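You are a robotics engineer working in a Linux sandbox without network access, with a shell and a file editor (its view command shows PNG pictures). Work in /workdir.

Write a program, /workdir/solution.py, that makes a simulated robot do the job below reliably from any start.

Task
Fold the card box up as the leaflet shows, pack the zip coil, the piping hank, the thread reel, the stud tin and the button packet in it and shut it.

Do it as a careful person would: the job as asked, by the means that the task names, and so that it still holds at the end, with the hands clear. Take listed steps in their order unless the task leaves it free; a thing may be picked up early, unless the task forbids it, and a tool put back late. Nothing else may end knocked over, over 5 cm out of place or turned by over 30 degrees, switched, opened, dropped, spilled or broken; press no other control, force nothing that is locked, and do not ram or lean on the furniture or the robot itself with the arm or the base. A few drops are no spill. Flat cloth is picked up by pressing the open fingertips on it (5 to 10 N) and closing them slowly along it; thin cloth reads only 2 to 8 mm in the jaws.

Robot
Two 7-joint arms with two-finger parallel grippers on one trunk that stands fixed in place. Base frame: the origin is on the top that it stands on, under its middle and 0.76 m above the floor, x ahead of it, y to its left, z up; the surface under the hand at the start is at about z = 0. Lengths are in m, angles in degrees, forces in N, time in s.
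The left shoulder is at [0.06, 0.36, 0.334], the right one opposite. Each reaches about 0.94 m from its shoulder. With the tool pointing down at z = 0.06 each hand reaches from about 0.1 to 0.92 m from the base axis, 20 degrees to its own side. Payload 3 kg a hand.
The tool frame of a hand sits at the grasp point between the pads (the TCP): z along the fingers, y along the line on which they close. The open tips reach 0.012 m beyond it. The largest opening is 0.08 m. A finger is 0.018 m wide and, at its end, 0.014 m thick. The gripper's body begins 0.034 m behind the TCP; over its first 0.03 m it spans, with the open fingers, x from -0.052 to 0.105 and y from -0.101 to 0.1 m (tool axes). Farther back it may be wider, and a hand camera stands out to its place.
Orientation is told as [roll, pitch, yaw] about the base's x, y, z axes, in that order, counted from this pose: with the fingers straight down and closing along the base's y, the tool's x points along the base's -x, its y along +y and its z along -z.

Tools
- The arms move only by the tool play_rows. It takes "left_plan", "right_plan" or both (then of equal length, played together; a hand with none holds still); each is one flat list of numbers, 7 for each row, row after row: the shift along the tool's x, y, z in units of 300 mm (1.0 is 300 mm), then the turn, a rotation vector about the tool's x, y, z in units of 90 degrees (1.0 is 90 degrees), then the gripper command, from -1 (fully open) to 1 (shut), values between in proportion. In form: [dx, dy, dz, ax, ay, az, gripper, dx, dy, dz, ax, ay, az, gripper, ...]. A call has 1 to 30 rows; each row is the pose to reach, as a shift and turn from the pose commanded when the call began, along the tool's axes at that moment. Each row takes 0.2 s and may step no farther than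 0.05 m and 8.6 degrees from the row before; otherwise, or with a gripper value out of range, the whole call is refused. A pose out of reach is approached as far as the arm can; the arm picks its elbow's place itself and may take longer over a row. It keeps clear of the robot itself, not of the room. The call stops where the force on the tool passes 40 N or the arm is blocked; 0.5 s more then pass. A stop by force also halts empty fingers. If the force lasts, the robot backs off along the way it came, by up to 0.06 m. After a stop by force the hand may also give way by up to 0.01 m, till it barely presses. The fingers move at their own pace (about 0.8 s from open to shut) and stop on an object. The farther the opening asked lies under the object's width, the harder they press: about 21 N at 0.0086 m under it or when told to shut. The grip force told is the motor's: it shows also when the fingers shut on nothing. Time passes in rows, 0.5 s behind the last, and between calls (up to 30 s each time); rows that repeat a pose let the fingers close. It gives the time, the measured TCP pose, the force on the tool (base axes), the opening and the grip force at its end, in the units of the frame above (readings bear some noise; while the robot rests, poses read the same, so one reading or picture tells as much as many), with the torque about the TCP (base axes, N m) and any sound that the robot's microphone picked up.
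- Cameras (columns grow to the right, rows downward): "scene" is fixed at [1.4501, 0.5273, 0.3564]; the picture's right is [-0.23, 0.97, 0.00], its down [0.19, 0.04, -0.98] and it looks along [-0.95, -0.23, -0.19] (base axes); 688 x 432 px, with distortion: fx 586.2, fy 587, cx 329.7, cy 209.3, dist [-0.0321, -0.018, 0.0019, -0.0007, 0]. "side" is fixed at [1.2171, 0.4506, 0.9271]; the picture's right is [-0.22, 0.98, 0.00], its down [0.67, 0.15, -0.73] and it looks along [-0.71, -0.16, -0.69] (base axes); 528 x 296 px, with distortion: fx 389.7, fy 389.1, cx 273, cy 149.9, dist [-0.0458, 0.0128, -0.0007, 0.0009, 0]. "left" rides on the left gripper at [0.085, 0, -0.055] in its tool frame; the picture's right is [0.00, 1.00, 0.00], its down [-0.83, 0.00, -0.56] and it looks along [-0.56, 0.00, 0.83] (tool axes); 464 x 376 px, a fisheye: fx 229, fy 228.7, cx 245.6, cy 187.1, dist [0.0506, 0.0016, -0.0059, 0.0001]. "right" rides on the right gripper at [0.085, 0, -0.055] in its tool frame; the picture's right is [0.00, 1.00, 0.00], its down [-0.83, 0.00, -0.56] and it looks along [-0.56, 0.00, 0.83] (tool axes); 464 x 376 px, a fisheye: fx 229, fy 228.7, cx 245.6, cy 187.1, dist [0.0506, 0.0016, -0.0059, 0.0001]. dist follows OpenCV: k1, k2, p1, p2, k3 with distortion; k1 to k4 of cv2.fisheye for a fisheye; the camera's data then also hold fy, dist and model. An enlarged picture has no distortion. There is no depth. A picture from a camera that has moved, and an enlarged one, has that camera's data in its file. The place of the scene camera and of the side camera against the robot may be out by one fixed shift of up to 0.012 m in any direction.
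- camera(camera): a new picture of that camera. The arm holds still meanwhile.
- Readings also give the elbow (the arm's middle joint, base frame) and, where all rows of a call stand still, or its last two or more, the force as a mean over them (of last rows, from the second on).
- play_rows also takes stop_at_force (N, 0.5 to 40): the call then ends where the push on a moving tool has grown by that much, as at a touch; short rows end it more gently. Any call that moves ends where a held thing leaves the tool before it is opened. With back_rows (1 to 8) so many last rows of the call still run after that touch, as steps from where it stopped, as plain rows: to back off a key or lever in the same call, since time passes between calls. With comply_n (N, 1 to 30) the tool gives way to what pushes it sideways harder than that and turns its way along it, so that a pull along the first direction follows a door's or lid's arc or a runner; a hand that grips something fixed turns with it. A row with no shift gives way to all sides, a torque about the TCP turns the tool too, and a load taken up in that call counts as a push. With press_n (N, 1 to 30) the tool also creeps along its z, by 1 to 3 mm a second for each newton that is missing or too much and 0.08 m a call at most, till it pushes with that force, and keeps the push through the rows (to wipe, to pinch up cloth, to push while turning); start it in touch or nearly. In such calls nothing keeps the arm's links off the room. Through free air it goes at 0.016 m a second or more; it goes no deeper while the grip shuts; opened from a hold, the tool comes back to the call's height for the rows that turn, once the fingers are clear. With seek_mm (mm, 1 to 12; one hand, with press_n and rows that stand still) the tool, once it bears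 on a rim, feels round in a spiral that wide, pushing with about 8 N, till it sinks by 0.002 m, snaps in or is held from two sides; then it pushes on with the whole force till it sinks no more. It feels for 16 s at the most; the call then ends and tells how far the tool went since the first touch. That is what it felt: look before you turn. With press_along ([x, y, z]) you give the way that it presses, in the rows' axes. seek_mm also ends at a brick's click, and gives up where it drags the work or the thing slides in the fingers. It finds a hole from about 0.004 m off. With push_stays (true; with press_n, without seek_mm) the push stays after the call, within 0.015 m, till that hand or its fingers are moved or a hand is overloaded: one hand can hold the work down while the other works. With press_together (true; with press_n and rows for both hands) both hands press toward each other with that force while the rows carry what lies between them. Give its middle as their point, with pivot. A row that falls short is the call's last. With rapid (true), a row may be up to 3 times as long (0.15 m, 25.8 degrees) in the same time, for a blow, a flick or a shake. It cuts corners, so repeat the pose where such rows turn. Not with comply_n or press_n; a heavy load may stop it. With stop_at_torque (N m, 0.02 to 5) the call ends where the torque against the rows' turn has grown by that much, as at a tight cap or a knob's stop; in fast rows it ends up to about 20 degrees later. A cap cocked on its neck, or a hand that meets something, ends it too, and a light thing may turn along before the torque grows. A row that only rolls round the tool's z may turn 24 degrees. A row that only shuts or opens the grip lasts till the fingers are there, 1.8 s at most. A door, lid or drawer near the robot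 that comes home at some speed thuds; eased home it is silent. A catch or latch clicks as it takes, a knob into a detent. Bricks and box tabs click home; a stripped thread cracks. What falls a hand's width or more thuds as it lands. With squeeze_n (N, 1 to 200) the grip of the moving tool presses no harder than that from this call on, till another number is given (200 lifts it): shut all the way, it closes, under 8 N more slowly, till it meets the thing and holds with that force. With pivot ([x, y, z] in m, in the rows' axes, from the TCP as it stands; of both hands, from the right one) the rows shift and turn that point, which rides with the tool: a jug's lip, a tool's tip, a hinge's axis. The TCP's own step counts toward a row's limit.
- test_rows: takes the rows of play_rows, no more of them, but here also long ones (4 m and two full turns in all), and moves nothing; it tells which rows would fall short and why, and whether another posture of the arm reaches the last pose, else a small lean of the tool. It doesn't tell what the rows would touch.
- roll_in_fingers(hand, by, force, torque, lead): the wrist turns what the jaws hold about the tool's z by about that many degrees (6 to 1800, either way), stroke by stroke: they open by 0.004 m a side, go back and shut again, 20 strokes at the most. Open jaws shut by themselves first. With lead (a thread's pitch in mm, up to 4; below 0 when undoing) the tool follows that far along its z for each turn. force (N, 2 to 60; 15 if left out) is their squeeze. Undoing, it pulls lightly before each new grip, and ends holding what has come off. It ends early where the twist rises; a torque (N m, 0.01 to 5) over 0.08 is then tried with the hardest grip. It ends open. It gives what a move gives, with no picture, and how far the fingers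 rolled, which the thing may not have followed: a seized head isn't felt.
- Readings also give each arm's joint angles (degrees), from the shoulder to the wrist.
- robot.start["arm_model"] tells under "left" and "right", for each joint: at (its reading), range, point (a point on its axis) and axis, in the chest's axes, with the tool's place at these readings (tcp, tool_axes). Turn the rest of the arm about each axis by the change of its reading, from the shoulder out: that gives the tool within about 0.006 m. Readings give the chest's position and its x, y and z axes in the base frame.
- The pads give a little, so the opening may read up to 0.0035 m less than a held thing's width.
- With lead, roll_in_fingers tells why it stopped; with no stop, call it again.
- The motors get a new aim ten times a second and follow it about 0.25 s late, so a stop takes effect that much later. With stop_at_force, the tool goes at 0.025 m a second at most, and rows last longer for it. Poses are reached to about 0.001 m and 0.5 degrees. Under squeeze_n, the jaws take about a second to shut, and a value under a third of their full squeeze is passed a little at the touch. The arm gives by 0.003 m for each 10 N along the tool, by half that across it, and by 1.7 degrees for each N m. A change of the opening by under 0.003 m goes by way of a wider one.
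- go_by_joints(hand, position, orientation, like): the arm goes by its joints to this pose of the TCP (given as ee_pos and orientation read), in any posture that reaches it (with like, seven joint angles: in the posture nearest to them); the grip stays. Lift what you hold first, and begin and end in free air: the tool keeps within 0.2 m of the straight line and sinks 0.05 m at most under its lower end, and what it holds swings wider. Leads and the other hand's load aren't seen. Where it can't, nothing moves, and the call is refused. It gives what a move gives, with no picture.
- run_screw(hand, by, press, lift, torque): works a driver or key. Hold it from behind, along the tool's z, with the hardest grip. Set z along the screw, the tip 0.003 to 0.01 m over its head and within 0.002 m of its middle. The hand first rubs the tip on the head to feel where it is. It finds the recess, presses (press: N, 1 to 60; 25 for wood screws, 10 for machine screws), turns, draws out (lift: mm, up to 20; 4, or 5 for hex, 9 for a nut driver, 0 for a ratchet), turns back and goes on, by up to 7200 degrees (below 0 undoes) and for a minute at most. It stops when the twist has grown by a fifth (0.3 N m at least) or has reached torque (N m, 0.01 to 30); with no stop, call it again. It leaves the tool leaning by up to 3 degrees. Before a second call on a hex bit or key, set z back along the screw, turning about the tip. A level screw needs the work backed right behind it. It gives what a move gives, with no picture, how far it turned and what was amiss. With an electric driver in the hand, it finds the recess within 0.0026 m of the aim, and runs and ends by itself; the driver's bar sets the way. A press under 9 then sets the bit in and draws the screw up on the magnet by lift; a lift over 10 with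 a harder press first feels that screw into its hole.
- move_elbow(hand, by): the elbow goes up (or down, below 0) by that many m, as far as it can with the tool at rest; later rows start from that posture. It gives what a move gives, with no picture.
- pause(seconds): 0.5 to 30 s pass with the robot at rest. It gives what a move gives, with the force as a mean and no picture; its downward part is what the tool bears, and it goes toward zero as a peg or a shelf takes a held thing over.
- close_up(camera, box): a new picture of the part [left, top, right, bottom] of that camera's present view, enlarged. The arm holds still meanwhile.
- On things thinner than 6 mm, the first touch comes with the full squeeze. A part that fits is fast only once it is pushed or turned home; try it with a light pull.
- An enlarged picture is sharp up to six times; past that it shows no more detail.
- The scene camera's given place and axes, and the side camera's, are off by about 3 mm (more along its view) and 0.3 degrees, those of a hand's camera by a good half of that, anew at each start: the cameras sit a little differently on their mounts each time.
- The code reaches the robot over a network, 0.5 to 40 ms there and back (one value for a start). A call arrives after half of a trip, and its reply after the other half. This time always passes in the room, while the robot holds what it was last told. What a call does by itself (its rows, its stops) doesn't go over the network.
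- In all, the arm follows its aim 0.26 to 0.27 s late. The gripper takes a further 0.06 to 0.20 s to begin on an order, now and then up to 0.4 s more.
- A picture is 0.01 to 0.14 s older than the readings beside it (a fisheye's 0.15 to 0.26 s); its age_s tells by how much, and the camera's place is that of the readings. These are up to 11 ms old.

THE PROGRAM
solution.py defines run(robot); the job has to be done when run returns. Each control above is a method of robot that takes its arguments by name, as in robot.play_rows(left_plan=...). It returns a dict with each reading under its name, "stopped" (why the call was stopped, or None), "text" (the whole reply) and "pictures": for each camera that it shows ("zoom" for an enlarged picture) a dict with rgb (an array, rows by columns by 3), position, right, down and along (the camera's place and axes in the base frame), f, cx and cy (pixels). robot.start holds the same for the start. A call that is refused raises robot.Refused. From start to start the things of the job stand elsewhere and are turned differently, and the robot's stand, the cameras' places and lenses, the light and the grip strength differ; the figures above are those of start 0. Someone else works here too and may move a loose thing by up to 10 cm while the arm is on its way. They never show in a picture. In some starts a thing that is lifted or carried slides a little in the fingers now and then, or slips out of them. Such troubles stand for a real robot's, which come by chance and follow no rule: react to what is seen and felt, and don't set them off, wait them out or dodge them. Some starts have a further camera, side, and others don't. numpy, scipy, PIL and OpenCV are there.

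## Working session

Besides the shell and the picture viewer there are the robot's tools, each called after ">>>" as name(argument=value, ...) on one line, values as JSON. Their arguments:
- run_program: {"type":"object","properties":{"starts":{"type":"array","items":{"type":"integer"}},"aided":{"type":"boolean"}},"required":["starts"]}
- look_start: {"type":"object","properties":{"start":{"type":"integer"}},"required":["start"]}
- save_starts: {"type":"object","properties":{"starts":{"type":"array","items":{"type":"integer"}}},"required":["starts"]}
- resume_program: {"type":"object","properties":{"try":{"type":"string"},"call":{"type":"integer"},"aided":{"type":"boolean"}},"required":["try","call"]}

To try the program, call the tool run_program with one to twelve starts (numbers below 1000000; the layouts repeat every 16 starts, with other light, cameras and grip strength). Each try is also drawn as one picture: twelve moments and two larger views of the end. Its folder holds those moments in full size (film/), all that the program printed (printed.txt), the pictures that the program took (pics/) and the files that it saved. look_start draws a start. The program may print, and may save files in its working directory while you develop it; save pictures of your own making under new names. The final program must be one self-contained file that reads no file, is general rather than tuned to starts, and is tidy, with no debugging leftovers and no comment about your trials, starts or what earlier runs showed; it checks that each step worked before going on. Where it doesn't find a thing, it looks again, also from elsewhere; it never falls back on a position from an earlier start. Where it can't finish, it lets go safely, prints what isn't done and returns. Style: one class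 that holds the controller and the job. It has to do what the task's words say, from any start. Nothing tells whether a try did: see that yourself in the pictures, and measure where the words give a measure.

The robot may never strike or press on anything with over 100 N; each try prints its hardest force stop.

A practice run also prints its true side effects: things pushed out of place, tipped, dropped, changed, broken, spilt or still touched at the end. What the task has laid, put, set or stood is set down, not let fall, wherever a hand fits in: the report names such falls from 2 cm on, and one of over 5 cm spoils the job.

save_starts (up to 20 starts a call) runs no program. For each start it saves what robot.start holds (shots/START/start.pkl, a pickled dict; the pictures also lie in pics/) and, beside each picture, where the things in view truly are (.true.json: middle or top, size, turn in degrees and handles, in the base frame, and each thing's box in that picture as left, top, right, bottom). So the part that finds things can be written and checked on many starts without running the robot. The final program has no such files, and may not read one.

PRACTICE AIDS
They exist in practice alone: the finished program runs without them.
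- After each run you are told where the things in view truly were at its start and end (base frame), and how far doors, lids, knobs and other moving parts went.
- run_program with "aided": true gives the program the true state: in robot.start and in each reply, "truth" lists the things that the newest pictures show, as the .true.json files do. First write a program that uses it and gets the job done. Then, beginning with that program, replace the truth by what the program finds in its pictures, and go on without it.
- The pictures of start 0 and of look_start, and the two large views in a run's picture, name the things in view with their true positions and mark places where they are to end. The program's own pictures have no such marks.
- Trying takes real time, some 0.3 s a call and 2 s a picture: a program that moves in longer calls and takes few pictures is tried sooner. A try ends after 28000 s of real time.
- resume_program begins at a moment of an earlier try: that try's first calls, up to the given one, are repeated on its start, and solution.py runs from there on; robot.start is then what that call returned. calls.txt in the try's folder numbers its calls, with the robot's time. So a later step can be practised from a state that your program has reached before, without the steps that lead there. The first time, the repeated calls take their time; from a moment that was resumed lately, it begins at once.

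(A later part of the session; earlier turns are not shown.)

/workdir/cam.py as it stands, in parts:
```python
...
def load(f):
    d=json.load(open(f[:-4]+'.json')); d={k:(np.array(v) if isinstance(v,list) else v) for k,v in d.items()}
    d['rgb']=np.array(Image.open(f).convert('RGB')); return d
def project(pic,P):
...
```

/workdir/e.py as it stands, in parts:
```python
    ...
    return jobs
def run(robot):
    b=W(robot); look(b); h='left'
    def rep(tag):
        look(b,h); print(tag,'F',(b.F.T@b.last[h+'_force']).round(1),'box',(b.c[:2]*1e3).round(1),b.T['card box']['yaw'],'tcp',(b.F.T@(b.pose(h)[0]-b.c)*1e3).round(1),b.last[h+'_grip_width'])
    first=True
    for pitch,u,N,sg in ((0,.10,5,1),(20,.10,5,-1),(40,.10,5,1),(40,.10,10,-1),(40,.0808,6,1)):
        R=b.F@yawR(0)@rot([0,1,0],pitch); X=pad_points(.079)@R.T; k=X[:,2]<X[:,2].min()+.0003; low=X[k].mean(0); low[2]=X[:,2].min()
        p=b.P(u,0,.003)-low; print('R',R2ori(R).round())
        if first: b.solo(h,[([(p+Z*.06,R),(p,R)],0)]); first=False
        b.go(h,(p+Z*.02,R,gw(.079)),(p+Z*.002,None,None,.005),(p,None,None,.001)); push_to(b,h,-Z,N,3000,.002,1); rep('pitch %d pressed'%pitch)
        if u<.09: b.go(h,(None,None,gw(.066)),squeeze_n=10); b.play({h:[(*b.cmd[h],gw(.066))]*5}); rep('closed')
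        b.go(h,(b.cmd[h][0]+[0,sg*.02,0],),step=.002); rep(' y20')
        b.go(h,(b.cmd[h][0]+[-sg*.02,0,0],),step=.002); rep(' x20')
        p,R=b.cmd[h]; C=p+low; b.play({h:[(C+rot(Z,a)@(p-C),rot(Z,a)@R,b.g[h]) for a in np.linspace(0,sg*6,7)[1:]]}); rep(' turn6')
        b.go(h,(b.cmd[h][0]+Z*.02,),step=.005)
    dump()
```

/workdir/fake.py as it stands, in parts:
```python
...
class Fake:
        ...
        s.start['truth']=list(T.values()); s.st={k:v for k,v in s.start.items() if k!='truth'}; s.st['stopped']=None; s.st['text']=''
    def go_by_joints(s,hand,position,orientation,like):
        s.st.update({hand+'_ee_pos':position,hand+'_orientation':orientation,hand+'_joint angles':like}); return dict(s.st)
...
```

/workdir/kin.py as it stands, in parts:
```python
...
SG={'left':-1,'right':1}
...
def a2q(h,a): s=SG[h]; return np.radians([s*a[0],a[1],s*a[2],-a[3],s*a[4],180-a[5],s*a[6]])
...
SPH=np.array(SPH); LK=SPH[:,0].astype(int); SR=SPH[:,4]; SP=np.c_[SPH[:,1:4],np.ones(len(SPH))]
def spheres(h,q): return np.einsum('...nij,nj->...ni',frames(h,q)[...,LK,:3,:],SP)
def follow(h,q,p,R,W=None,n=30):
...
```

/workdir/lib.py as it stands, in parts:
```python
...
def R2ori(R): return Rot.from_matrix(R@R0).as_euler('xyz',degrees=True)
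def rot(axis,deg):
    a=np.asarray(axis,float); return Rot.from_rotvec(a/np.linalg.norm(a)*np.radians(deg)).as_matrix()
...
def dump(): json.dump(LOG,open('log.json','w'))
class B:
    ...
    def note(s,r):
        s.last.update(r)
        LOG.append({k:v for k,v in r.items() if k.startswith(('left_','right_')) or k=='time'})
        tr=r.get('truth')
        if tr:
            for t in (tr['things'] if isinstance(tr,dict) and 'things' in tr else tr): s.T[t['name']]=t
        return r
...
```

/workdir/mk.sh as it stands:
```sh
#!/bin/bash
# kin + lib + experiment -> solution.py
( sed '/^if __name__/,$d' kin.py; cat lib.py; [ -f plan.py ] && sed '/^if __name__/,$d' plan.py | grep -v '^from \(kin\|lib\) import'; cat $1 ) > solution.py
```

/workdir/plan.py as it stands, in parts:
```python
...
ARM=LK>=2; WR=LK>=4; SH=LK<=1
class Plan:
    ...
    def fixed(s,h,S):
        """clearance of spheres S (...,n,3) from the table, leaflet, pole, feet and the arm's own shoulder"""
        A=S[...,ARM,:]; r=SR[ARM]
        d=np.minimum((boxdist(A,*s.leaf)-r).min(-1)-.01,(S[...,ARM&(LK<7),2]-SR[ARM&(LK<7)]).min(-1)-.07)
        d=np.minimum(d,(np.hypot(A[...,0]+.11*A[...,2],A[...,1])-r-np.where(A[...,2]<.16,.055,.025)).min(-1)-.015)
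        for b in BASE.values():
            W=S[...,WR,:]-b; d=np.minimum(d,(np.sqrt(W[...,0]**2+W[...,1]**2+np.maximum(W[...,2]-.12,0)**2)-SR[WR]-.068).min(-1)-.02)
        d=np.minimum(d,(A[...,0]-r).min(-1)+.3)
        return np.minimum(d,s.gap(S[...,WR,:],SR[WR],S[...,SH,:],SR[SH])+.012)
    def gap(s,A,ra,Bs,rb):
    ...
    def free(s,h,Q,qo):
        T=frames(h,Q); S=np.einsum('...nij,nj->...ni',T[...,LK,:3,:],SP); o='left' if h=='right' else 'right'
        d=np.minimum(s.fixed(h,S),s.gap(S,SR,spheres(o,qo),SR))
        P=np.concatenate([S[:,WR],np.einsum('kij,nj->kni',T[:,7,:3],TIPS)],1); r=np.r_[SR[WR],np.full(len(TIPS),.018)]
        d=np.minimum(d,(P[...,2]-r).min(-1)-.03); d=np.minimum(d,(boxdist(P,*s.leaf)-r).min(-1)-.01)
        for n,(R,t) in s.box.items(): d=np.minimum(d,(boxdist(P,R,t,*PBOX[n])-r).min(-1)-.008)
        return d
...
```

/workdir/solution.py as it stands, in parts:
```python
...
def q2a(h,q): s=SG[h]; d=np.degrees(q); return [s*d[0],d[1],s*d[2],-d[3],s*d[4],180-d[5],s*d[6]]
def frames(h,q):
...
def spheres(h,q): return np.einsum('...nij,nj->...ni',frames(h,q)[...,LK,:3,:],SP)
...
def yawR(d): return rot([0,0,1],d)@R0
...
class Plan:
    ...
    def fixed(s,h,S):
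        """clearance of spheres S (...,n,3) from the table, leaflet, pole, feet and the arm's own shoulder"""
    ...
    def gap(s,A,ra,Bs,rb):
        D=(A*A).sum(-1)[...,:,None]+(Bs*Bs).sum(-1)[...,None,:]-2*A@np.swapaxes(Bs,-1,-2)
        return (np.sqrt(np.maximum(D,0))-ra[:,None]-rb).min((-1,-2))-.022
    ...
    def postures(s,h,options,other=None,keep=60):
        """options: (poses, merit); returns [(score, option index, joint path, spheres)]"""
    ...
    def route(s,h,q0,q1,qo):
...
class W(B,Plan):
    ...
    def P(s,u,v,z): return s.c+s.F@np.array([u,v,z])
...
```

```bash
cd /workdir; cat > t.py <<'E'
import solution as S, numpy as np, fake
from solution import *
f=fake.Fake(0); b=W(f); h='left'
R=b.F@yawR(0); p=b.P(.1,0,.0153)
r=b.postures(h,[([(p+Z*.06,R),(p,R)],0)],(spheres('right',b.q['right']),SR),6)
print(np.round(q2a(h,b.q[h])))
for a in r:
    q=a[3][0]; print(a[0].round(3),np.round(q2a(h,q)))
    Q=b.q[h]+(q-b.q[h])*np.linspace(0,1,9)[:,None]; Sp=spheres(h,Q)
    print('  fixed',b.fixed(h,Sp).round(3),'other',b.gap(Sp,SR,spheres('right',b.q['right']),SR).round(3)); print(frames(h,Q)[:,7,:3,3].round(2).tolist())
    print(b.route(h,b.q[h],q,b.q['right']))
E
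python3 t.py; grep -l "no way there" runs/*/printed.txt
```

```text
[-21. -33.   5. 162.   3.  51. -19.]
0.027 [-70.  13.  77. 167. -52.  16.  54.]
  fixed [0.094 0.093 0.092 0.09  0.089 0.087 0.075 0.064 0.055] other [0.153 0.152 0.157 0.127 0.102 0.079 0.064 0.055 0.055]
[[0.38, 0.46, 0.26], [0.38, 0.46, 0.22], [0.38, 0.46, 0.19], [0.38, 0.45, 0.16], [0.37, 0.43, 0.12], [0.37, 0.4, 0.09], [0.36, 0.36, 0.07], [0.36, 0.3, 0.07], [0.35, 0.25, 0.08]]
[array([ 1.22829868,  0.22455967, -1.33585609, -2.91590638,  0.91205884,
        2.86418755, -0.9424778 ])]
0.027 [-79.  35.  80. 164. -77.  35.  69.]
  fixed [0.094 0.094 0.094 0.093 0.078 0.053 0.045 0.057 0.07 ] other [0.153 0.163 0.157 0.13  0.108 0.09  0.073 0.059 0.055]
[[0.38, 0.46, 0.26], [0.37, 0.47, 0.21], [0.35, 0.47, 0.16], [0.34, 0.46, 0.12], [0.33, 0.44, 0.08], [0.32, 0.4, 0.06], [0.32, 0.36, 0.04], [0.33, 0.3, 0.05], [0.35, 0.25, 0.08]]
[array([ 0.94705514,  0.0655628 , -1.3764881 , -2.83707417,  1.1817229 ,
        2.52120181, -0.73839191]), array([ 1.68075335,  0.69559961, -1.8675839 , -2.89664569,  1.20462836,
        2.14727526, -1.22325985]), array([ 1.38419269,  0.60436675, -1.3904291 , -2.857369  ,  1.33740451,
        2.52947499, -1.20427718])]
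0.027 [ 101.  -35. -100.  164.  -77.   35.   69.]
  fixed [0.094 0.094 0.094 0.093 0.093 0.089 0.077 0.07  0.07 ] other [0.153 0.135 0.115 0.092 0.071 0.059 0.066 0.055 0.055]
[[0.38, 0.46, 0.26], [0.39, 0.44, 0.26], [0.4, 0.42, 0.25], [0.41, 0.4, 0.24], [0.41, 0.37, 0.21], [0.41, 0.34, 0.18], [0.4, 0.31, 0.15], [0.38, 0.28, 0.11], [0.35, 0.25, 0.08]]
[array([-1.75739997, -0.60436675,  1.75116355, -2.857369  ,  1.33740451,
        2.52947499, -1.20427718])]
0.007 [-18.   0.  38. 171.  -2.   9.  19.]
  fixed [0.094 0.092 0.089 0.086 0.084 0.081 0.078 0.076 0.073] other [0.153 0.132 0.116 0.104 0.1   0.08  0.063 0.054 0.055]
[[0.38, 0.46, 0.26], [0.39, 0.44, 0.23], [0.4, 0.42, 0.21], [0.4, 0.4, 0.18], [0.4, 0.37, 0.16], [0.39, 0.34, 0.13], [0.38, 0.31, 0.11], [0.37, 0.28, 0.09], [0.35, 0.25, 0.08]]
[array([ 0.31137227,  0.00818629, -0.66237943, -2.98371577,  0.03336343,
        2.99008793, -0.33161256])]
0.008 [100.   2. -75. 171.  13.   9.   9.]
  fixed [0.094 0.092 0.089 0.087 0.084 0.068 0.054 0.044 0.036] other [0.153 0.116 0.085 0.068 0.07  0.074 0.061 0.054 0.055]
[[0.38, 0.46, 0.26], [0.4, 0.41, 0.23], [0.4, 0.37, 0.2], [0.4, 0.33, 0.17], [0.39, 0.3, 0.14], [0.37, 0.28, 0.12], [0.36, 0.26, 0.09], [0.35, 0.25, 0.08], [0.35, 0.25, 0.08]]
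[array([-1.7379504 ,  0.03541913,  1.3100957 , -2.97962176, -0.22119204,
        2.98499959, -0.15707963])]
0.005 [109.   9. -76. 168.  41.  13. -11.]
  fixed [0.094 0.093 0.091 0.089 0.067 0.046 0.029 0.015 0.005] other [0.153 0.11  0.075 0.061 0.071 0.071 0.06  0.055 0.055]
[[0.38, 0.46, 0.26], [0.4, 0.4, 0.23], [0.4, 0.35, 0.2], [0.39, 0.3, 0.17], [0.38, 0.27, 0.13], [0.36, 0.25, 0.1], [0.35, 0.25, 0.08], [0.34, 0.25, 0.07], [0.35, 0.25, 0.08]]
[array([-1.89924312,  0.14874683,  1.33112504, -2.94018947, -0.72234531,
        2.92208681,  0.19198622])]
runs/029_start0/printed.txt
runs/034_start0/printed.txt
```

```bash
cd /workdir; cp e.py e_drag.py; python3 - <<'E'
s=open('e_flap.py').read()
s=s[:s.index('def run(robot)')]
s+='''def run(robot):
    b=W(robot); h='left'; rng=np.random.default_rng(1); out=[]
    def gj(h,x):
        T=frames(h,x)[7]; a=b.q[h]
        try:
            rep=b.note(b.r.go_by_joints(hand=h,position=list(T[:3,3]),orientation=list(R2ori(T[:3,:3])),like=q2a(h,x))); res='ok' if not rep['stopped'] else rep['stopped']
        except b.r.Refused as e: res=str(e)
        out.append((h,a.tolist(),x.tolist(),b.q[h].tolist(),res,b.q['right'].tolist(),b.last['time'])); return res=='ok'
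    gj('left',a2q('left',[-70,13,77,167,-52,16,54]))
    gj('right',np.radians((20,-20,0,-125,0,105,0)))
    gj('left',a2q('left',[-70,13,77,167,-52,16,54]))
    while len(out)<70:
        p=np.array([rng.uniform(.22,.42),rng.uniform(.15,.42),rng.uniform(.09,.16)]); R=rot([0,1,0],rng.uniform(0,35))@rot([1,0,0],rng.uniform(-25,25))@yawR(rng.uniform(0,360))
        r=b.postures(h,[([(p,R)],0)],(spheres('right',b.q['right']),SR),6)
        if not r: continue
        x=r[rng.integers(min(len(r),4))][3][0]; Q=b.q[h]+(x-b.q[h])*np.linspace(0,1,20)[:,None]
        if b.free(h,Q,b.q['right']).min()>0: gj(h,x)
    json.dump(out,open('gj.json','w')); print([o[4][:2] for o in out])
'''
open('e.py','w').write(s)
E
./mk.sh e.py; sed -i 's/def go_by_joints(s,hand,position,orientation,like):/def go_by_joints(s,hand,position,orientation,like=None):/' fake.py; time python3 fake.py 0 | tail -3
```

```text
['ok', 'ok', 'ok', 'ok', 'ok', 'ok', 'ok', 'ok', 'ok', 'ok', 'ok', 'ok', 'ok', 'ok', 'ok', 'ok', 'ok', 'ok', 'ok', 'ok', 'ok', 'ok', 'ok', 'ok', 'ok', 'ok', 'ok', 'ok', 'ok', 'ok', 'ok', 'ok', 'ok', 'ok', 'ok', 'ok', 'ok', 'ok', 'ok', 'ok', 'ok', 'ok', 'ok', 'ok', 'ok', 'ok', 'ok', 'ok', 'ok', 'ok', 'ok', 'ok', 'ok', 'ok', 'ok', 'ok', 'ok', 'ok', 'ok', 'ok', 'ok', 'ok', 'ok', 'ok', 'ok', 'ok', 'ok', 'ok', 'ok', 'ok']
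real	0m1.049s
user	0m1.164s
sys	0m0.083s
```

>>> run_program(starts=[0], aided=true)

```text
start 0: the program ran to its end; ended at 240 s after 70 calls; force stops 0; side effects: none; picture: runs/035_start0/film.png
truly, at the start (base frame, m): card box middle [0.252, 0.255, 0.002], turned 87.0 degrees; zip coil middle [0.609, 0.349, 0.017], turned 171.0 degrees; card box inside top [0.251, 0.255, 0.003], turned 87.0 degrees; piping hank middle [0.595, 0.26, 0.016], turned 171.0 degrees; thread reel middle [0.528, 0.322, 0.018], turned 171.0 degrees; stud tin middle [0.512, 0.213, 0.015], turned 171.0 degrees; button packet middle [0.58, 0.166, 0.016], turned 171.0 degrees; card box right front ear middle [0.371, 0.377, 0.002], turned to -0.0 degrees (shut 90.0, open 0.0); card box right side middle [0.258, 0.383, 0.002], turned to 0.0 degrees (shut 90.0, open 0.0); card box left front ear middle [0.359, 0.122, 0.002], turned to -0.0 degrees (shut 90.0, open 0.0); card box inner wall middle [0.425, 0.247, 0.002], turned to -0.0 degrees (shut 90.0, open 0.0); card box wall top middle [0.395, 0.248, 0.002], turned to -0.0 degrees (shut 90.0, open 0.0); card box front wall middle [0.366, 0.249, 0.002], turned to -0.0 degrees (shut 90.0, open 0.0); leaflet middle [0.301, -0.117, 0.133], turned 172.0 degrees; notions tray middle [0.559, 0.266, 0.006], turned 171.0 degrees; card box right back ear middle [0.146, 0.388, 0.002], turned to 0.0 degrees (shut 90.0, open 0.0)
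truly, at the end (base frame, m): card box middle [0.252, 0.255, 0.002], turned 87.0 degrees; zip coil middle [0.609, 0.349, 0.017], turned 171.0 degrees; card box inside top [0.251, 0.255, 0.003], turned 87.0 degrees; piping hank middle [0.595, 0.26, 0.016], turned 171.0 degrees; thread reel middle [0.528, 0.322, 0.018], turned 171.0 degrees; stud tin middle [0.512, 0.213, 0.015], turned 171.0 degrees; button packet middle [0.58, 0.166, 0.016], turned 171.0 degrees; card box front wall middle [0.366, 0.249, 0.002], turned to -0.0 degrees (shut 90.0, open 0.0); card box wall top middle [0.395, 0.248, 0.002], turned to -0.0 degrees (shut 90.0, open 0.0); card box left front ear middle [0.359, 0.122, 0.002], turned to -0.0 degrees (shut 90.0, open 0.0); card box left side middle [0.246, 0.127, 0.002], turned to 0.0 degrees (shut 90.0, open 0.0); card box inner wall middle [0.425, 0.247, 0.002], turned to -0.0 degrees (shut 90.0, open 0.0); card box right front ear middle [0.371, 0.377, 0.002], turned to -0.0 degrees (shut 90.0, open 0.0); card box right side middle [0.258, 0.383, 0.002], turned to 0.0 degrees (shut 90.0, open 0.0); card box back wall middle [0.139, 0.26, 0.002], turned to -0.0 degrees (shut 90.0, open 0.0); card box left back ear middle [0.134, 0.132, 0.002], turned to 0.0 degrees (shut 90.0, open 0.0)
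truly, parts that move: card box right front ear turns from 90 (shut) to 0 (open) degrees: -0 at the start, -0 to -0 on the way, -0 at the end; card box right side turns from 90 (shut) to 0 (open) degrees: 0 at the start, 0 to 0 on the way, 0 at the end; card box left front ear turns from 90 (shut) to 0 (open) degrees: -0 at the start, -0 to -0 on the way, -0 at the end; card box inner wall turns from 90 (shut) to 0 (open) degrees: -0 at the start, -0 to -0 on the way, -0 at the end; card box wall top turns from 90 (shut) to 0 (open) degrees: -0 at the start, -0 to -0 on the way, -0 at the end; card box front wall turns from 90 (shut) to 0 (open) degrees: -0 at the start, -0 to -0 on the way, -0 at the end; card box right back ear turns from 90 (shut) to 0 (open) degrees: 0 at the start, 0 to 0 on the way, 0 at the end; card box back wall turns from 90 (shut) to 0 (open) degrees: -0 at the start, -0 to -0 on the way, -0 at the end
['it', 'ok', 'it', 'ok', 'ok', 'ok', 'ok', 'ok', 'ok', 'ok', 'ok', 'ok', 'ok', 'ok', 'ok', 'ok', 'ok', 'ok', 'ok', 'ok', 'ok', 'ok', 'ok', 'it', 'ok', 'ok', 'it', 'ok', 'ok', 'ok', 'ok', 'ok', 'it', 'ok', 'it', 'ok', 'ok', 'ok', 'ok', 'it', 'ok', 'ok', 'ok', 'ok', 'it', 'ok', 'ok', 'ok', 'ok', 'ok', 'ok', 'ok', 'ok', 'ok', 'ok', 'ok', 'ok', 'ok', 'ok', 'it', 'ok', 'it', 'ok', 'it', 'ok', 'ok', 'ok', 'ok', 'it', 'ok']
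```

```bash
cd /workdir; cat > t.py <<'E'
import json,numpy as np
from kin import *
from scipy.spatial.transform import Rotation as Rot
O=json.load(open('runs/035_start0/gj.json')); t0=0
for h,a,x,g,res,qo,t in O:
    a,x,g=map(np.array,(a,x,g)); T=frames(h,a+(x-a)*np.linspace(0,1,21)[:,None])[:,7]; P=T[:,:3,3]; k=np.linspace(0,1,21)[:,None]
    d=P[-1]-P[0]; s=np.clip((P-P[0])@d/(d@d),0,1); dev=np.linalg.norm(P-P[0]-s[:,None]*d,axis=1).max(); sink=min(P[0,2],P[-1,2])-P[:,2].min()
    off=np.degrees(np.abs(g-x).max())
    if res!='ok' or off>6 or dev>.15 or sink>.03: print(res[:6],np.degrees(a).round().astype(int),np.degrees(x).round().astype(int),'dev %.2f sink %.3f'%(dev,sink),'off %.0f'%off if res=='ok' else '')
    t0=t
print(np.round([np.degrees(np.abs(np.array(o[3])-o[2]).max()) for o in O if o[4]=='ok']))
E
python3 t.py
```

```text
it fou [  21  -33   -5 -162   -3  129   19] [  70   13  -77 -167   52  164  -54] dev 0.09 sink 0.008 
it fou [  21  -33   -5 -162   -3  129   19] [  70   13  -77 -167   52  164  -54] dev 0.09 sink 0.008 
ok [ -58  -25   43 -170   42  131   62] [  86  -39  -90 -163  134  210  -89] dev 0.18 sink 0.000 off 3
ok [ -85  -48   82 -163   58  103   43] [ -31    8   35 -156  137  209  121] dev 0.18 sink 0.000 off 2
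it fou [ -57  -57   88 -160   45  115  162] [ -86  -96   83 -173   76   68   91] dev 0.01 sink 0.000 
it fou [ -38   -8   14 -157   11  122   66] [ -80  -69   91 -166   66  125  -44] dev 0.09 sink 0.000 
ok [ -30   12   17 -155  126  205   25] [ -24  -18   31 -163   21  118   46] dev 0.15 sink 0.001 off 1
it fou [ -70   -6   42 -165   -2  134  116] [ -55  -83  102 -167   73  105  -69] dev 0.06 sink 0.000 
it fou [ -90  -50   74 -170   33  125 -108] [ -73  -85   92 -169   68  106  -34] dev 0.01 sink 0.000 
it fou [ 103   42 -114 -165   49  107  -75] [ 115   63  -99 -173   66  115  -34] dev 0.01 sink 0.000 
it fou [  28  -11  -47 -156  -30  129  -59] [ -75  -77   95 -165   63  114    6] dev 0.20 sink 0.000 
ok [  -8    6    8 -147  -19  127 -104] [  83   20  -87 -157   -2  127  126] dev 0.04 sink 0.034 off 3
it fou [  38  -33  -69 -168  -47  111  -80] [ 109   55  -94 -166   69  100  -24] dev 0.11 sink 0.007 
it fou [  58   44  -84 -149   58  117  156] [ 102   63  -89 -173   58  114   51] dev 0.02 sink 0.013 
it fou [  95   24  -90 -154   32  131   21] [  97   83  -93 -172   73   87  106] dev 0.01 sink 0.007 
it fou [   1  -20  -33 -166  -46  122   66] [ -84  -97   97 -173   77   99   91] dev 0.16 sink 0.000 
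[0. 2. 1. 2. 3. 1. 3. 3. 1. 1. 0. 6. 2. 5. 1. 4. 6. 4. 2. 1. 1. 2. 1. 4.
 0. 2. 1. 3. 1. 2. 0. 1. 1. 3. 4. 4. 0. 5. 0. 5. 0. 3. 1. 1. 3. 1. 3. 1.
 3. 2. 2. 1. 0. 0. 4. 1. 2. 1.]
```

```bash
cd /workdir; cat > t.py <<'E'
import json,numpy as np
from kin import *
O=json.load(open('runs/035_start0/gj.json'))
for name,sg in (('asis',1),('mirror',-1)):
  res=[]
  for h,a,x,g,r,qo,t in O:
    if h!='left': continue
    x=np.array(g if r=='ok' else x); P=SP.copy(); P[LK==4,1]*=sg; S=np.einsum('nij,nj->ni',frames(h,x)[LK,:3,:],P)
    D=np.linalg.norm(S[:,None]-S[None],axis=2)-SR[:,None]-SR[None]
    res.append((r[:2],[D[np.ix_(LK==i,LK==j)].min() for i,j in ((4,0),(4,1),(4,2),(5,0),(5,1),(6,0),(7,0))],np.degrees(x)))
  for k in ('ok','it'):
    A=np.array([r[1] for r in res if r[0]==k]); print(name,k,'min',A.min(0).round(3),'max',A.max(0).round(3))
ok=np.array([r[2] for r in res if r[0]=='ok']); print(ok[np.argsort(ok[:,3])][:25].round().astype(int))
E
python3 t.py
```

```text
asis ok min [0.038 0.049 0.079 0.041 0.041 0.067 0.052] max [0.252 0.156 0.083 0.309 0.278 0.314 0.247]
asis it min [0.062 0.062 0.079 0.031 0.029 0.101 0.066] max [0.182 0.097 0.082 0.163 0.172 0.209 0.151]
mirror ok min [0.015 0.016 0.079 0.041 0.041 0.067 0.052] max [0.252 0.156 0.083 0.309 0.278 0.314 0.247]
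mirror it min [-0.036 -0.052  0.07   0.031  0.029  0.101  0.066] max [0.106 0.077 0.082 0.163 0.172 0.209 0.151]
[[ -46  -37   53 -174   34  108   82]
 [ -37  -55   75 -172   48  122   13]
 [  18  -29  -59 -171  -47  127  169]
 [ -90  -50   74 -170   33  125 -108]
 [ -58  -25   43 -170   42  131   62]
 [  38  -33  -69 -168  -47  111  -80]
 [ -49  -25   50 -168   35  144  161]
 [  32  -35  -60 -167  -55  119  -84]
 [  27  -16  -41 -167  -52  146  150]
 [   1  -20  -33 -166  -46  122   66]
 [  -7  -19  -28 -166  -19  143  -69]
 [ -38  -20   23 -166   14  116   61]
 [  20  -19  -58 -165  -45  128    5]
 [ 103   42 -114 -165   49  107  -75]
 [ -70   -6   42 -165   -2  134  116]
 [   6   -8   10 -164  -20  128  146]
 [ -25  -17  -16 -164   -6  116  -49]
 [  85  -40  -88 -164  131  210  -86]
 [ 109   62  -88 -163   53  112  191]
 [ -73  -24   60 -163   30  108   -3]
 [ -85  -48   82 -163   58  103   43]
 [ -20  -11   23 -163   29  141  -98]
 [ -23  -17   29 -163   21  118   46]
 [-114   30   90 -162  -43  123  -98]
 [  70  -42  -80 -162  -42  141   53]]
```

```bash
cd /workdir; cat > t.py <<'E'
import json,numpy as np,sys
from kin import *
import cam
from PIL import Image,ImageDraw
O=json.load(open('runs/035_start0/gj.json'))
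for h,a,x,g,r,qo,t in O:
    if r=='ok': continue
    x=np.array(x); out=[]
    for sg in (1,-1):
        P=SP.copy(); P[LK==4,1]*=sg; S=np.einsum('nij,nj->ni',frames(h,x)[LK,:3,:],P)
        D=np.linalg.norm(S[:,None]-S[None],axis=2)-SR[:,None]-SR[None]; out.append([D[np.ix_(LK==i,LK==j)].min().round(3) for i,j in ((4,0),(4,1))])
    print(np.degrees(x).round().astype(int),out)
E
python3 t.py; cat cam.py; grep -n "" runs/033_start0/calls.txt | sed -n 29,31p
```

```text
[  70   13  -77 -167   52  164  -54] [[np.float64(0.096), np.float64(0.093)], [np.float64(0.007), np.float64(0.077)]]
[  70   13  -77 -167   52  164  -54] [[np.float64(0.096), np.float64(0.093)], [np.float64(0.007), np.float64(0.077)]]
[ -86  -96   83 -173   76   68   91] [[np.float64(0.156), np.float64(0.062)], [np.float64(0.051), np.float64(-0.04)]]
[ -80  -69   91 -166   66  125  -44] [[np.float64(0.181), np.float64(0.096)], [np.float64(0.101), np.float64(0.0)]]
[ -55  -83  102 -167   73  105  -69] [[np.float64(0.164), np.float64(0.092)], [np.float64(0.088), np.float64(-0.017)]]
[ -73  -85   92 -169   68  106  -34] [[np.float64(0.169), np.float64(0.082)], [np.float64(0.08), np.float64(-0.021)]]
[ 115   63  -99 -173   66  115  -34] [[np.float64(0.062), np.float64(0.077)], [np.float64(-0.024), np.float64(0.046)]]
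[ -75  -77   95 -165   63  114    6] [[np.float64(0.182), np.float64(0.097)], [np.float64(0.106), np.float64(0.003)]]
[ 109   55  -94 -166   69  100  -24] [[np.float64(0.098), np.float64(0.094)], [np.float64(-0.004), np.float64(0.068)]]
[ 102   63  -89 -173   58  114   51] [[np.float64(0.063), np.float64(0.078)], [np.float64(-0.02), np.float64(0.054)]]
[  97   83  -93 -172   73   87  106] [[np.float64(0.067), np.float64(0.08)], [np.float64(-0.036), np.float64(0.045)]]
[ -84  -97   97 -173   77   99   91] [[np.float64(0.142), np.float64(0.063)], [np.float64(0.051), np.float64(-0.052)]]
import numpy as np, cv2, json, glob
from PIL import Image
def load(f):
    d=json.load(open(f[:-4]+'.json')); d={k:(np.array(v) if isinstance(v,list) else v) for k,v in d.items()}
    d['rgb']=np.array(Image.open(f).convert('RGB')); return d
def project(pic,P):
    d=np.asarray(P,float)-pic['position']
    x,y,z=d@pic['right'],d@pic['down'],d@pic['along']
    k=pic.get('dist')
    if pic.get('model')=='fisheye':
        r=np.hypot(x,y)+1e-12; t=np.arctan2(r,z); t2=t*t
        s=t*(1+t2*(k[0]+t2*(k[1]+t2*(k[2]+t2*k[3]))))/r; a,b=x*s,y*s
    else:
        z=np.maximum(z,1e-6); a,b=x/z,y/z
        if k is not None:
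            r2=np.minimum(a*a+b*b,2); g=1+r2*(k[0]+r2*(k[1]+r2*k[4]))
            a,b=a*g+2*k[2]*a*b+k[3]*(r2+2*a*a),b*g+k[2]*(r2+2*b*b)+2*k[3]*a*b
    return np.stack([pic['f']*a+pic['cx'],pic.get('fy',pic['f'])*b+pic['cy']],-1)
def ortho(pic,c,yaw,us,vs,z):
    a=np.radians(yaw);U,V=np.meshgrid(us,vs)
    P=np.stack([c[0]+U*np.cos(a)-V*np.sin(a),c[1]+U*np.sin(a)+V*np.cos(a),np.full_like(U,z)],-1)
    px=project(pic,P).astype(np.float32)
    h,w=pic['rgb'].shape[:2]
    ok=(px[...,0]>=0)&(px[...,0]<w-1)&(px[...,1]>=0)&(px[...,1]<h-1)
    return cv2.remap(pic['rgb'],px[...,0],px[...,1],cv2.INTER_LINEAR),ok
29:29 41.5 s camera
30:30 41.5 s camera
31:31 53.1 s go_by_joints
```

```bash
cd /workdir; cat > t.py <<'E'
import json,numpy as np,sys,pickle,cv2
from kin import *
import cam
from PIL import Image,ImageDraw
ims=[]
L=json.load(open('runs/033_start0/log.json'))
for f,st in (('start0/pics/000_scene.png',pickle.load(open('shots/0/start.pkl','rb'))),('runs/033_start0/pics/077_scene.png',L[-1]),('runs/033_start0/pics/035_scene.png',L[29])):
    pic=cam.load(f); im=cv2.resize(pic['rgb'],None,fx=2,fy=2)
    for h in SG:
        S=spheres(h,a2q(h,st[h+'_joint angles'])); px=cam.project(pic,S)*2; d=(S-pic['position'])@pic['along']
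        for p,r,l in zip(px,SR/d*pic['f']*2,LK):
            if l in (2,3,4): cv2.circle(im,tuple(int(v) for v in p),int(r),{2:(0,255,0),3:(0,128,255),4:(255,0,0)}[l],1)
    ims.append(im[:520,250:950])
Image.fromarray(np.hstack(ims)).resize((1680,416)).save('w/m.png')
E
python3 t.py
```

```text
Traceback (most recent call last):
  File "/workdir/t.py", line 10, in <module>
    S=spheres(h,a2q(h,st[h+'_joint angles'])); px=cam.project(pic,S)*2; d=(S-pic['position'])@pic['along']
                      ~~^^^^^^^^^^^^^^^^^^^
KeyError: 'left_joint angles'
```

View /workdir/w/m.png

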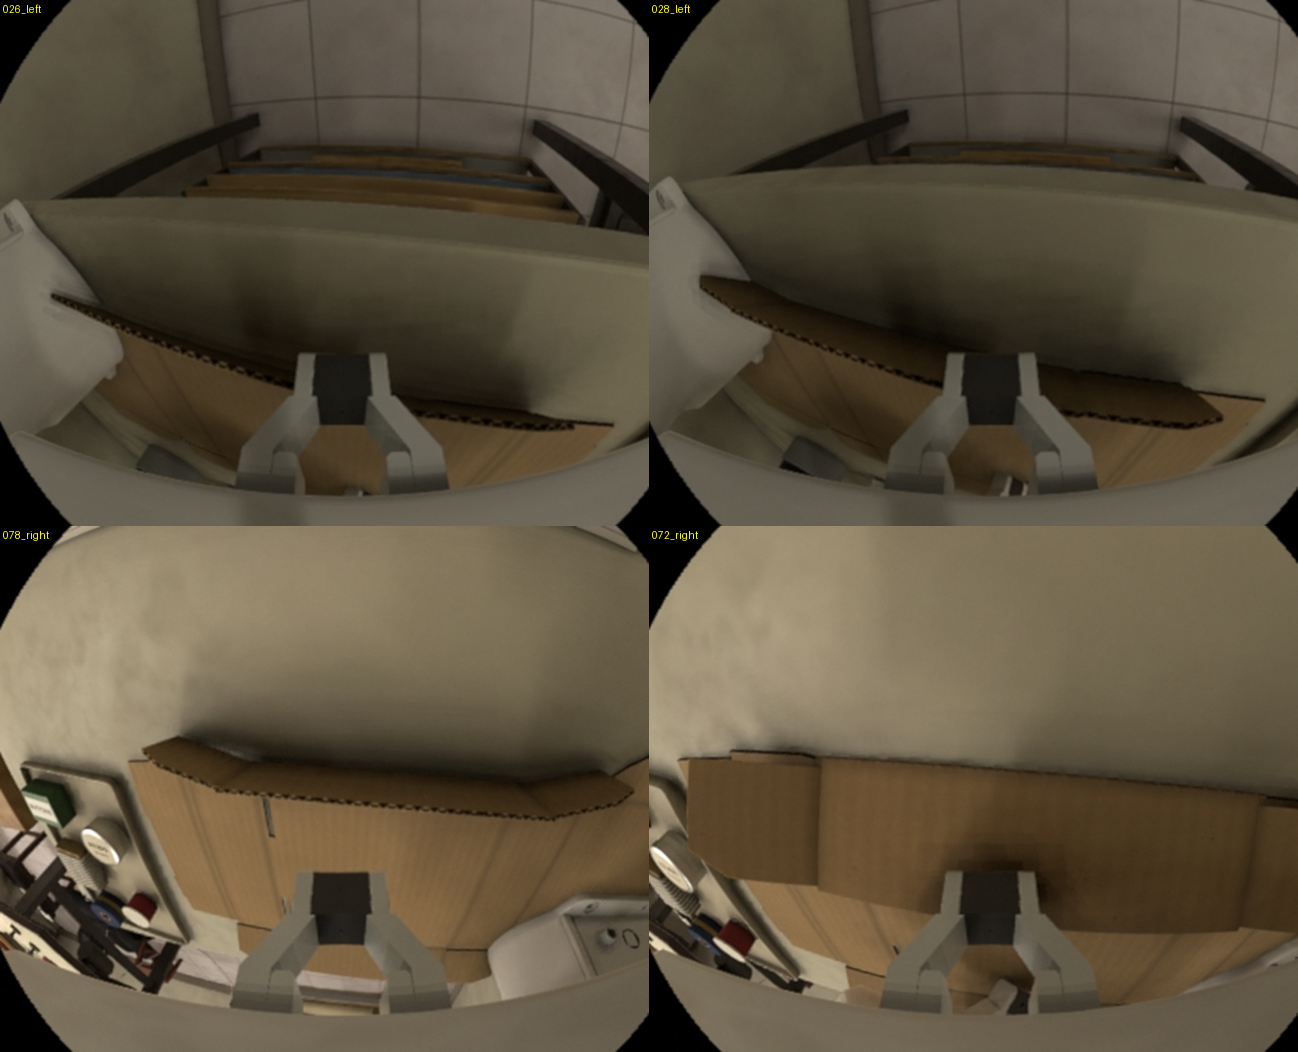

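```bash
cd /workdir; sed -i "s/^L=json.load(open('runs\/033_start0\/log.json'))/L=json.load(open('runs\/033_start0\/log.json'))\nfor i in range(1,len(L)): L[i]={**L[i-1],**L[i]}/" t.py; python3 t.py
```

```text
(no output)
```

View /workdir/w/m.png

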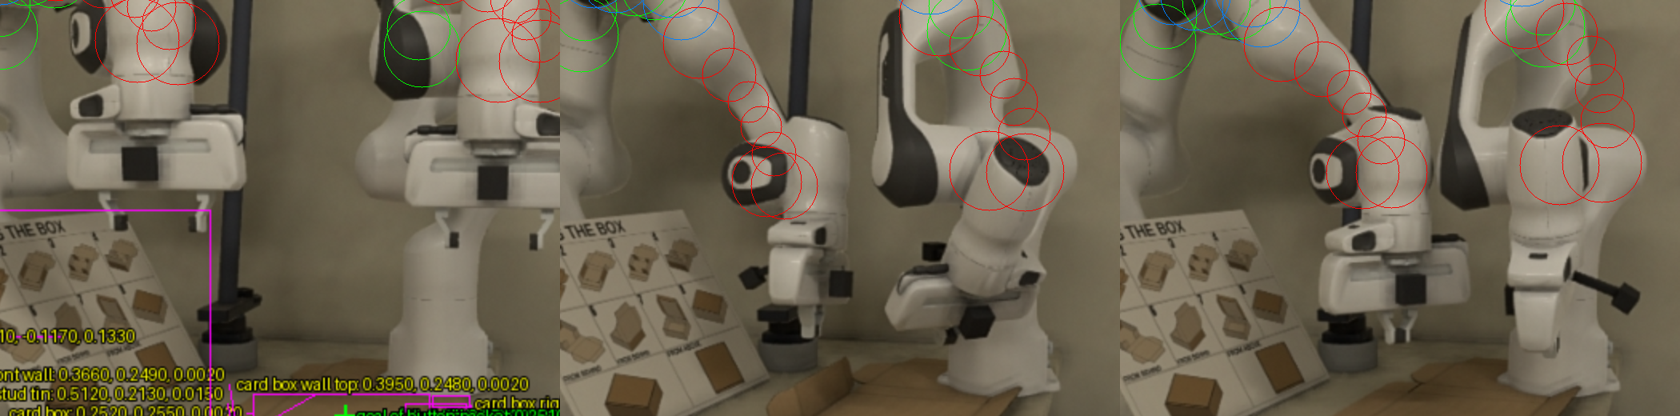

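```bash
cd /workdir; python3 - <<'E'
s=open('kin.py').read()
s=s.replace("def spheres(h,q): return np.einsum('...nij,nj->...ni',frames(h,q)[...,LK,:3,:],SP)","SPS={'right':SP,'left':SP*np.where(((LK%2==0)|(LK==7))[:,None],[1,-1,1,1],[1,1,-1,1])}\ndef spheres(h,q): return np.einsum('...nij,nj->...ni',frames(h,q)[...,LK,:3,:],SPS[h])")
open('kin.py','w').write(s)
s=open('plan.py').read()
s=s.replace("T[...,LK,:3,:],SP)","T[...,LK,:3,:],SPS[h])").replace("SR[SH])+.012)","SR[SH])+.008)")
open('plan.py','w').write(s)
E
cp e_drag.py e.py; ./mk.sh e.py; python3 fake.py 0 | grep -v "^ " | head -4
```

```text
R [ 0.  0. -3.]
solo clear 0.020 [ 0. -0. -3.]
pitch 0 pressed F [-0.2  0.3 -0.5] box [252. 255.] 87.0 tcp [100.    0.    2.7] 0.079
R [ 0. 20. -3.]
```

>>> run_program(starts=[0], aided=true)

```text
start 0: the program ran to its end; ended at 73 s after 64 calls; force stops 0; side effects: kit box is still touched; picture: runs/036_start0/film.png
truly, at the start (base frame, m): card box middle [0.252, 0.255, 0.002], turned 87.0 degrees; zip coil middle [0.609, 0.349, 0.017], turned 171.0 degrees; card box inside top [0.251, 0.255, 0.003], turned 87.0 degrees; piping hank middle [0.595, 0.26, 0.016], turned 171.0 degrees; thread reel middle [0.528, 0.322, 0.018], turned 171.0 degrees; stud tin middle [0.512, 0.213, 0.015], turned 171.0 degrees; button packet middle [0.58, 0.166, 0.016], turned 171.0 degrees; card box right front ear middle [0.371, 0.377, 0.002], turned to -0.0 degrees (shut 90.0, open 0.0); card box right side middle [0.258, 0.383, 0.002], turned to 0.0 degrees (shut 90.0, open 0.0); card box left front ear middle [0.359, 0.122, 0.002], turned to -0.0 degrees (shut 90.0, open 0.0); card box inner wall middle [0.425, 0.247, 0.002], turned to -0.0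 degrees (shut 90.0, open 0.0); card box wall top middle [0.395, 0.248, 0.002], turned to -0.0 degrees (shut 90.0, open 0.0); card box front wall middle [0.366, 0.249, 0.002], turned to -0.0 degrees (shut 90.0, open 0.0); leaflet middle [0.301, -0.117, 0.133], turned 172.0 degrees; notions tray middle [0.559, 0.266, 0.006], turned 171.0 degrees; card box right back ear middle [0.146, 0.388, 0.002], turned to 0.0 degrees (shut 90.0, open 0.0)
truly, at the end (base frame, m): card box middle [0.244, 0.25, 0.016], turned 92.0 degrees; zip coil middle [0.609, 0.349, 0.017], turned 171.0 degrees; card box inside top [0.242, 0.25, 0.017], turned 92.0 degrees; piping hank middle [0.595, 0.26, 0.016], turned 171.0 degrees; thread reel middle [0.528, 0.322, 0.018], turned 171.0 degrees; stud tin middle [0.512, 0.213, 0.015], turned 171.0 degrees; button packet middle [0.58, 0.166, 0.016], turned 171.0 degrees; card box front wall middle [0.357, 0.253, 0.021], turned to 0.1 degrees (shut 90.0, open 0.0); card box wall top middle [0.387, 0.254, 0.022], turned to 0.2 degrees (shut 90.0, open 0.0); card box inner wall middle [0.416, 0.255, 0.024], turned to -0.0 degrees (shut 90.0, open 0.0); card box left front ear middle [0.36, 0.125, 0.021], turned to 0.1 degrees (shut 90.0, open 0.0); card box right front ear middle [0.353, 0.381, 0.021], turned to 0.0 degrees (shut 90.0, open 0.0); card box left side middle [0.247, 0.122, 0.016], turned to 0.0 degrees (shut 90.0, open 0.0); card box right side middle [0.24, 0.378, 0.016], turned to 0.0 degrees (shut 90.0, open 0.0); card box back wall middle [0.131, 0.247, 0.011], turned to 0.0 degrees (shut 90.0, open 0.0); card box left back ear middle [0.135, 0.119, 0.011], turned to 0.0 degrees (shut 90.0, open 0.0)
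truly, parts that move: card box right front ear turns from 90 (shut) to 0 (open) degrees: -0 at the start, -0 to 0.1 on the way, 0 at the end; card box right side turns from 90 (shut) to 0 (open) degrees: 0 at the start, 0 to 0 on the way, 0 at the end; card box left front ear turns from 90 (shut) to 0 (open) degrees: -0 at the start, -0 to 0.1 on the way, 0.1 at the end; card box inner wall turns from 90 (shut) to 0 (open) degrees: -0 at the start, -0 to -0 on the way, -0 at the end; card box wall top turns from 90 (shut) to 0 (open) degrees: -0 at the start, -0 to 0.2 on the way, 0.2 at the end; card box front wall turns from 90 (shut) to 0 (open) degrees: -0 at the start, -0 to 0.1 on the way, 0.1 at the end; card box right back ear turns from 90 (shut) to 0 (open) degrees: 0 at the start, 0 to 0 on the way, 0 at the end; card box left side turns from 90 (shut) to 0 (open) degrees: 0 at the start, 0 to 0 on the way, 0 at the end
R [ 0.  0. -3.]
solo clear 0.020 [ 0. -0. -3.]
pitch 0 pressed F [-0.6 -0.   5.3] box [252. 255.] 87.0 tcp [100.1   0.   15.2] 0.08
 y20 F [ 0.2 -1.4  2.9] box [253. 258.] 88.0 tcp [99.2 14.6 15.4] 0.0799
 x20 F [1.4 0.1 5.5] box [244. 258.] 88.0 tcp [87.9 14.5 15. ] 0.08
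 turn6 F [-0.2  0.1  0.8] box [244. 258.] 88.0 tcp [87.9 15.1 15.3] 0.08
R [ 0. 20. -2.]
pitch 20 pressed F [-1.7 -0.2  5.2] box [244. 258.] 88.0 tcp [95.2  0.5 17.5] 0.08
 y20 F [-0.3  2.8  7.7] box [246. 247.] 87.0 tcp [94.5 -6.3 17.6] 0.08
 x20 F [-3.  -0.9  9.5] box [259. 247.] 87.0 tcp [101.9  -6.9  17.5] 0.08
 turn6 F [0.1 1.2 4.9] box [260. 248.] 87.0 tcp [100.3  -7.5  17.6] 0.0799
R [ 0. 40. -3.]
pitch 40 pressed F [-1.3 -0.5  4.1] box [260. 248.] 87.0 tcp [100.8  -1.4  18.2] 0.08
 y20 F [-0.3 -0.7  3.9] box [260. 255.] 87.0 tcp [100.   13.2  18.2] 0.0799
 x20 F [2.2 0.7 4.1] box [246. 255.] 87.0 tcp [94.8 12.7 18. ] 0.08
 turn6 F [0.8 1.3 3.5] box [246. 254.] 88.0 tcp [94.3 11.9 18. ] 0.08
R [ 0. 40. -2.]
pitch 40 pressed F [-0.  -2.3 10.3] box [246. 253.] 88.0 tcp [1.013e+02 1.000e-01 1.780e+01] 0.08
 y20 F [-0.2  3.4  7.8] box [247. 237.] 87.0 tcp [101.7  -0.8  18.1] 0.08
 x20 F [-4.7  0.1 12.8] box [263. 237.] 87.0 tcp [102.5  -1.6  17.8] 0.08
 turn6 F [0.1 0.3 9.8] box [264. 238.] 86.0 tcp [104.6  -0.7  17.8] 0.08
R [-0. 40. -4.]
pitch 40 pressed F [-1.5  3.   8.7] box [264. 240.] 86.0 tcp [81.9 -1.5 15.5] 0.08
closed F [-1.3  0.2  8. ] box [265. 239.] 86.0 tcp [81.1 -0.5 15.7] 0.0741
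 y20 F [ 0.7 -3.8  9.2] box [264. 257.] 86.0 tcp [81.8  0.8 15.5] 0.0741
 x20 F [ 3.8 -0.7 11.1] box [245. 258.] 86.0 tcp [81.4  0.3 15.6] 0.0745
 turn6 F [-0.3 -0.7  9. ] box [244. 251.] 91.0 tcp [81.4 -0.3 15.4] 0.0745
```

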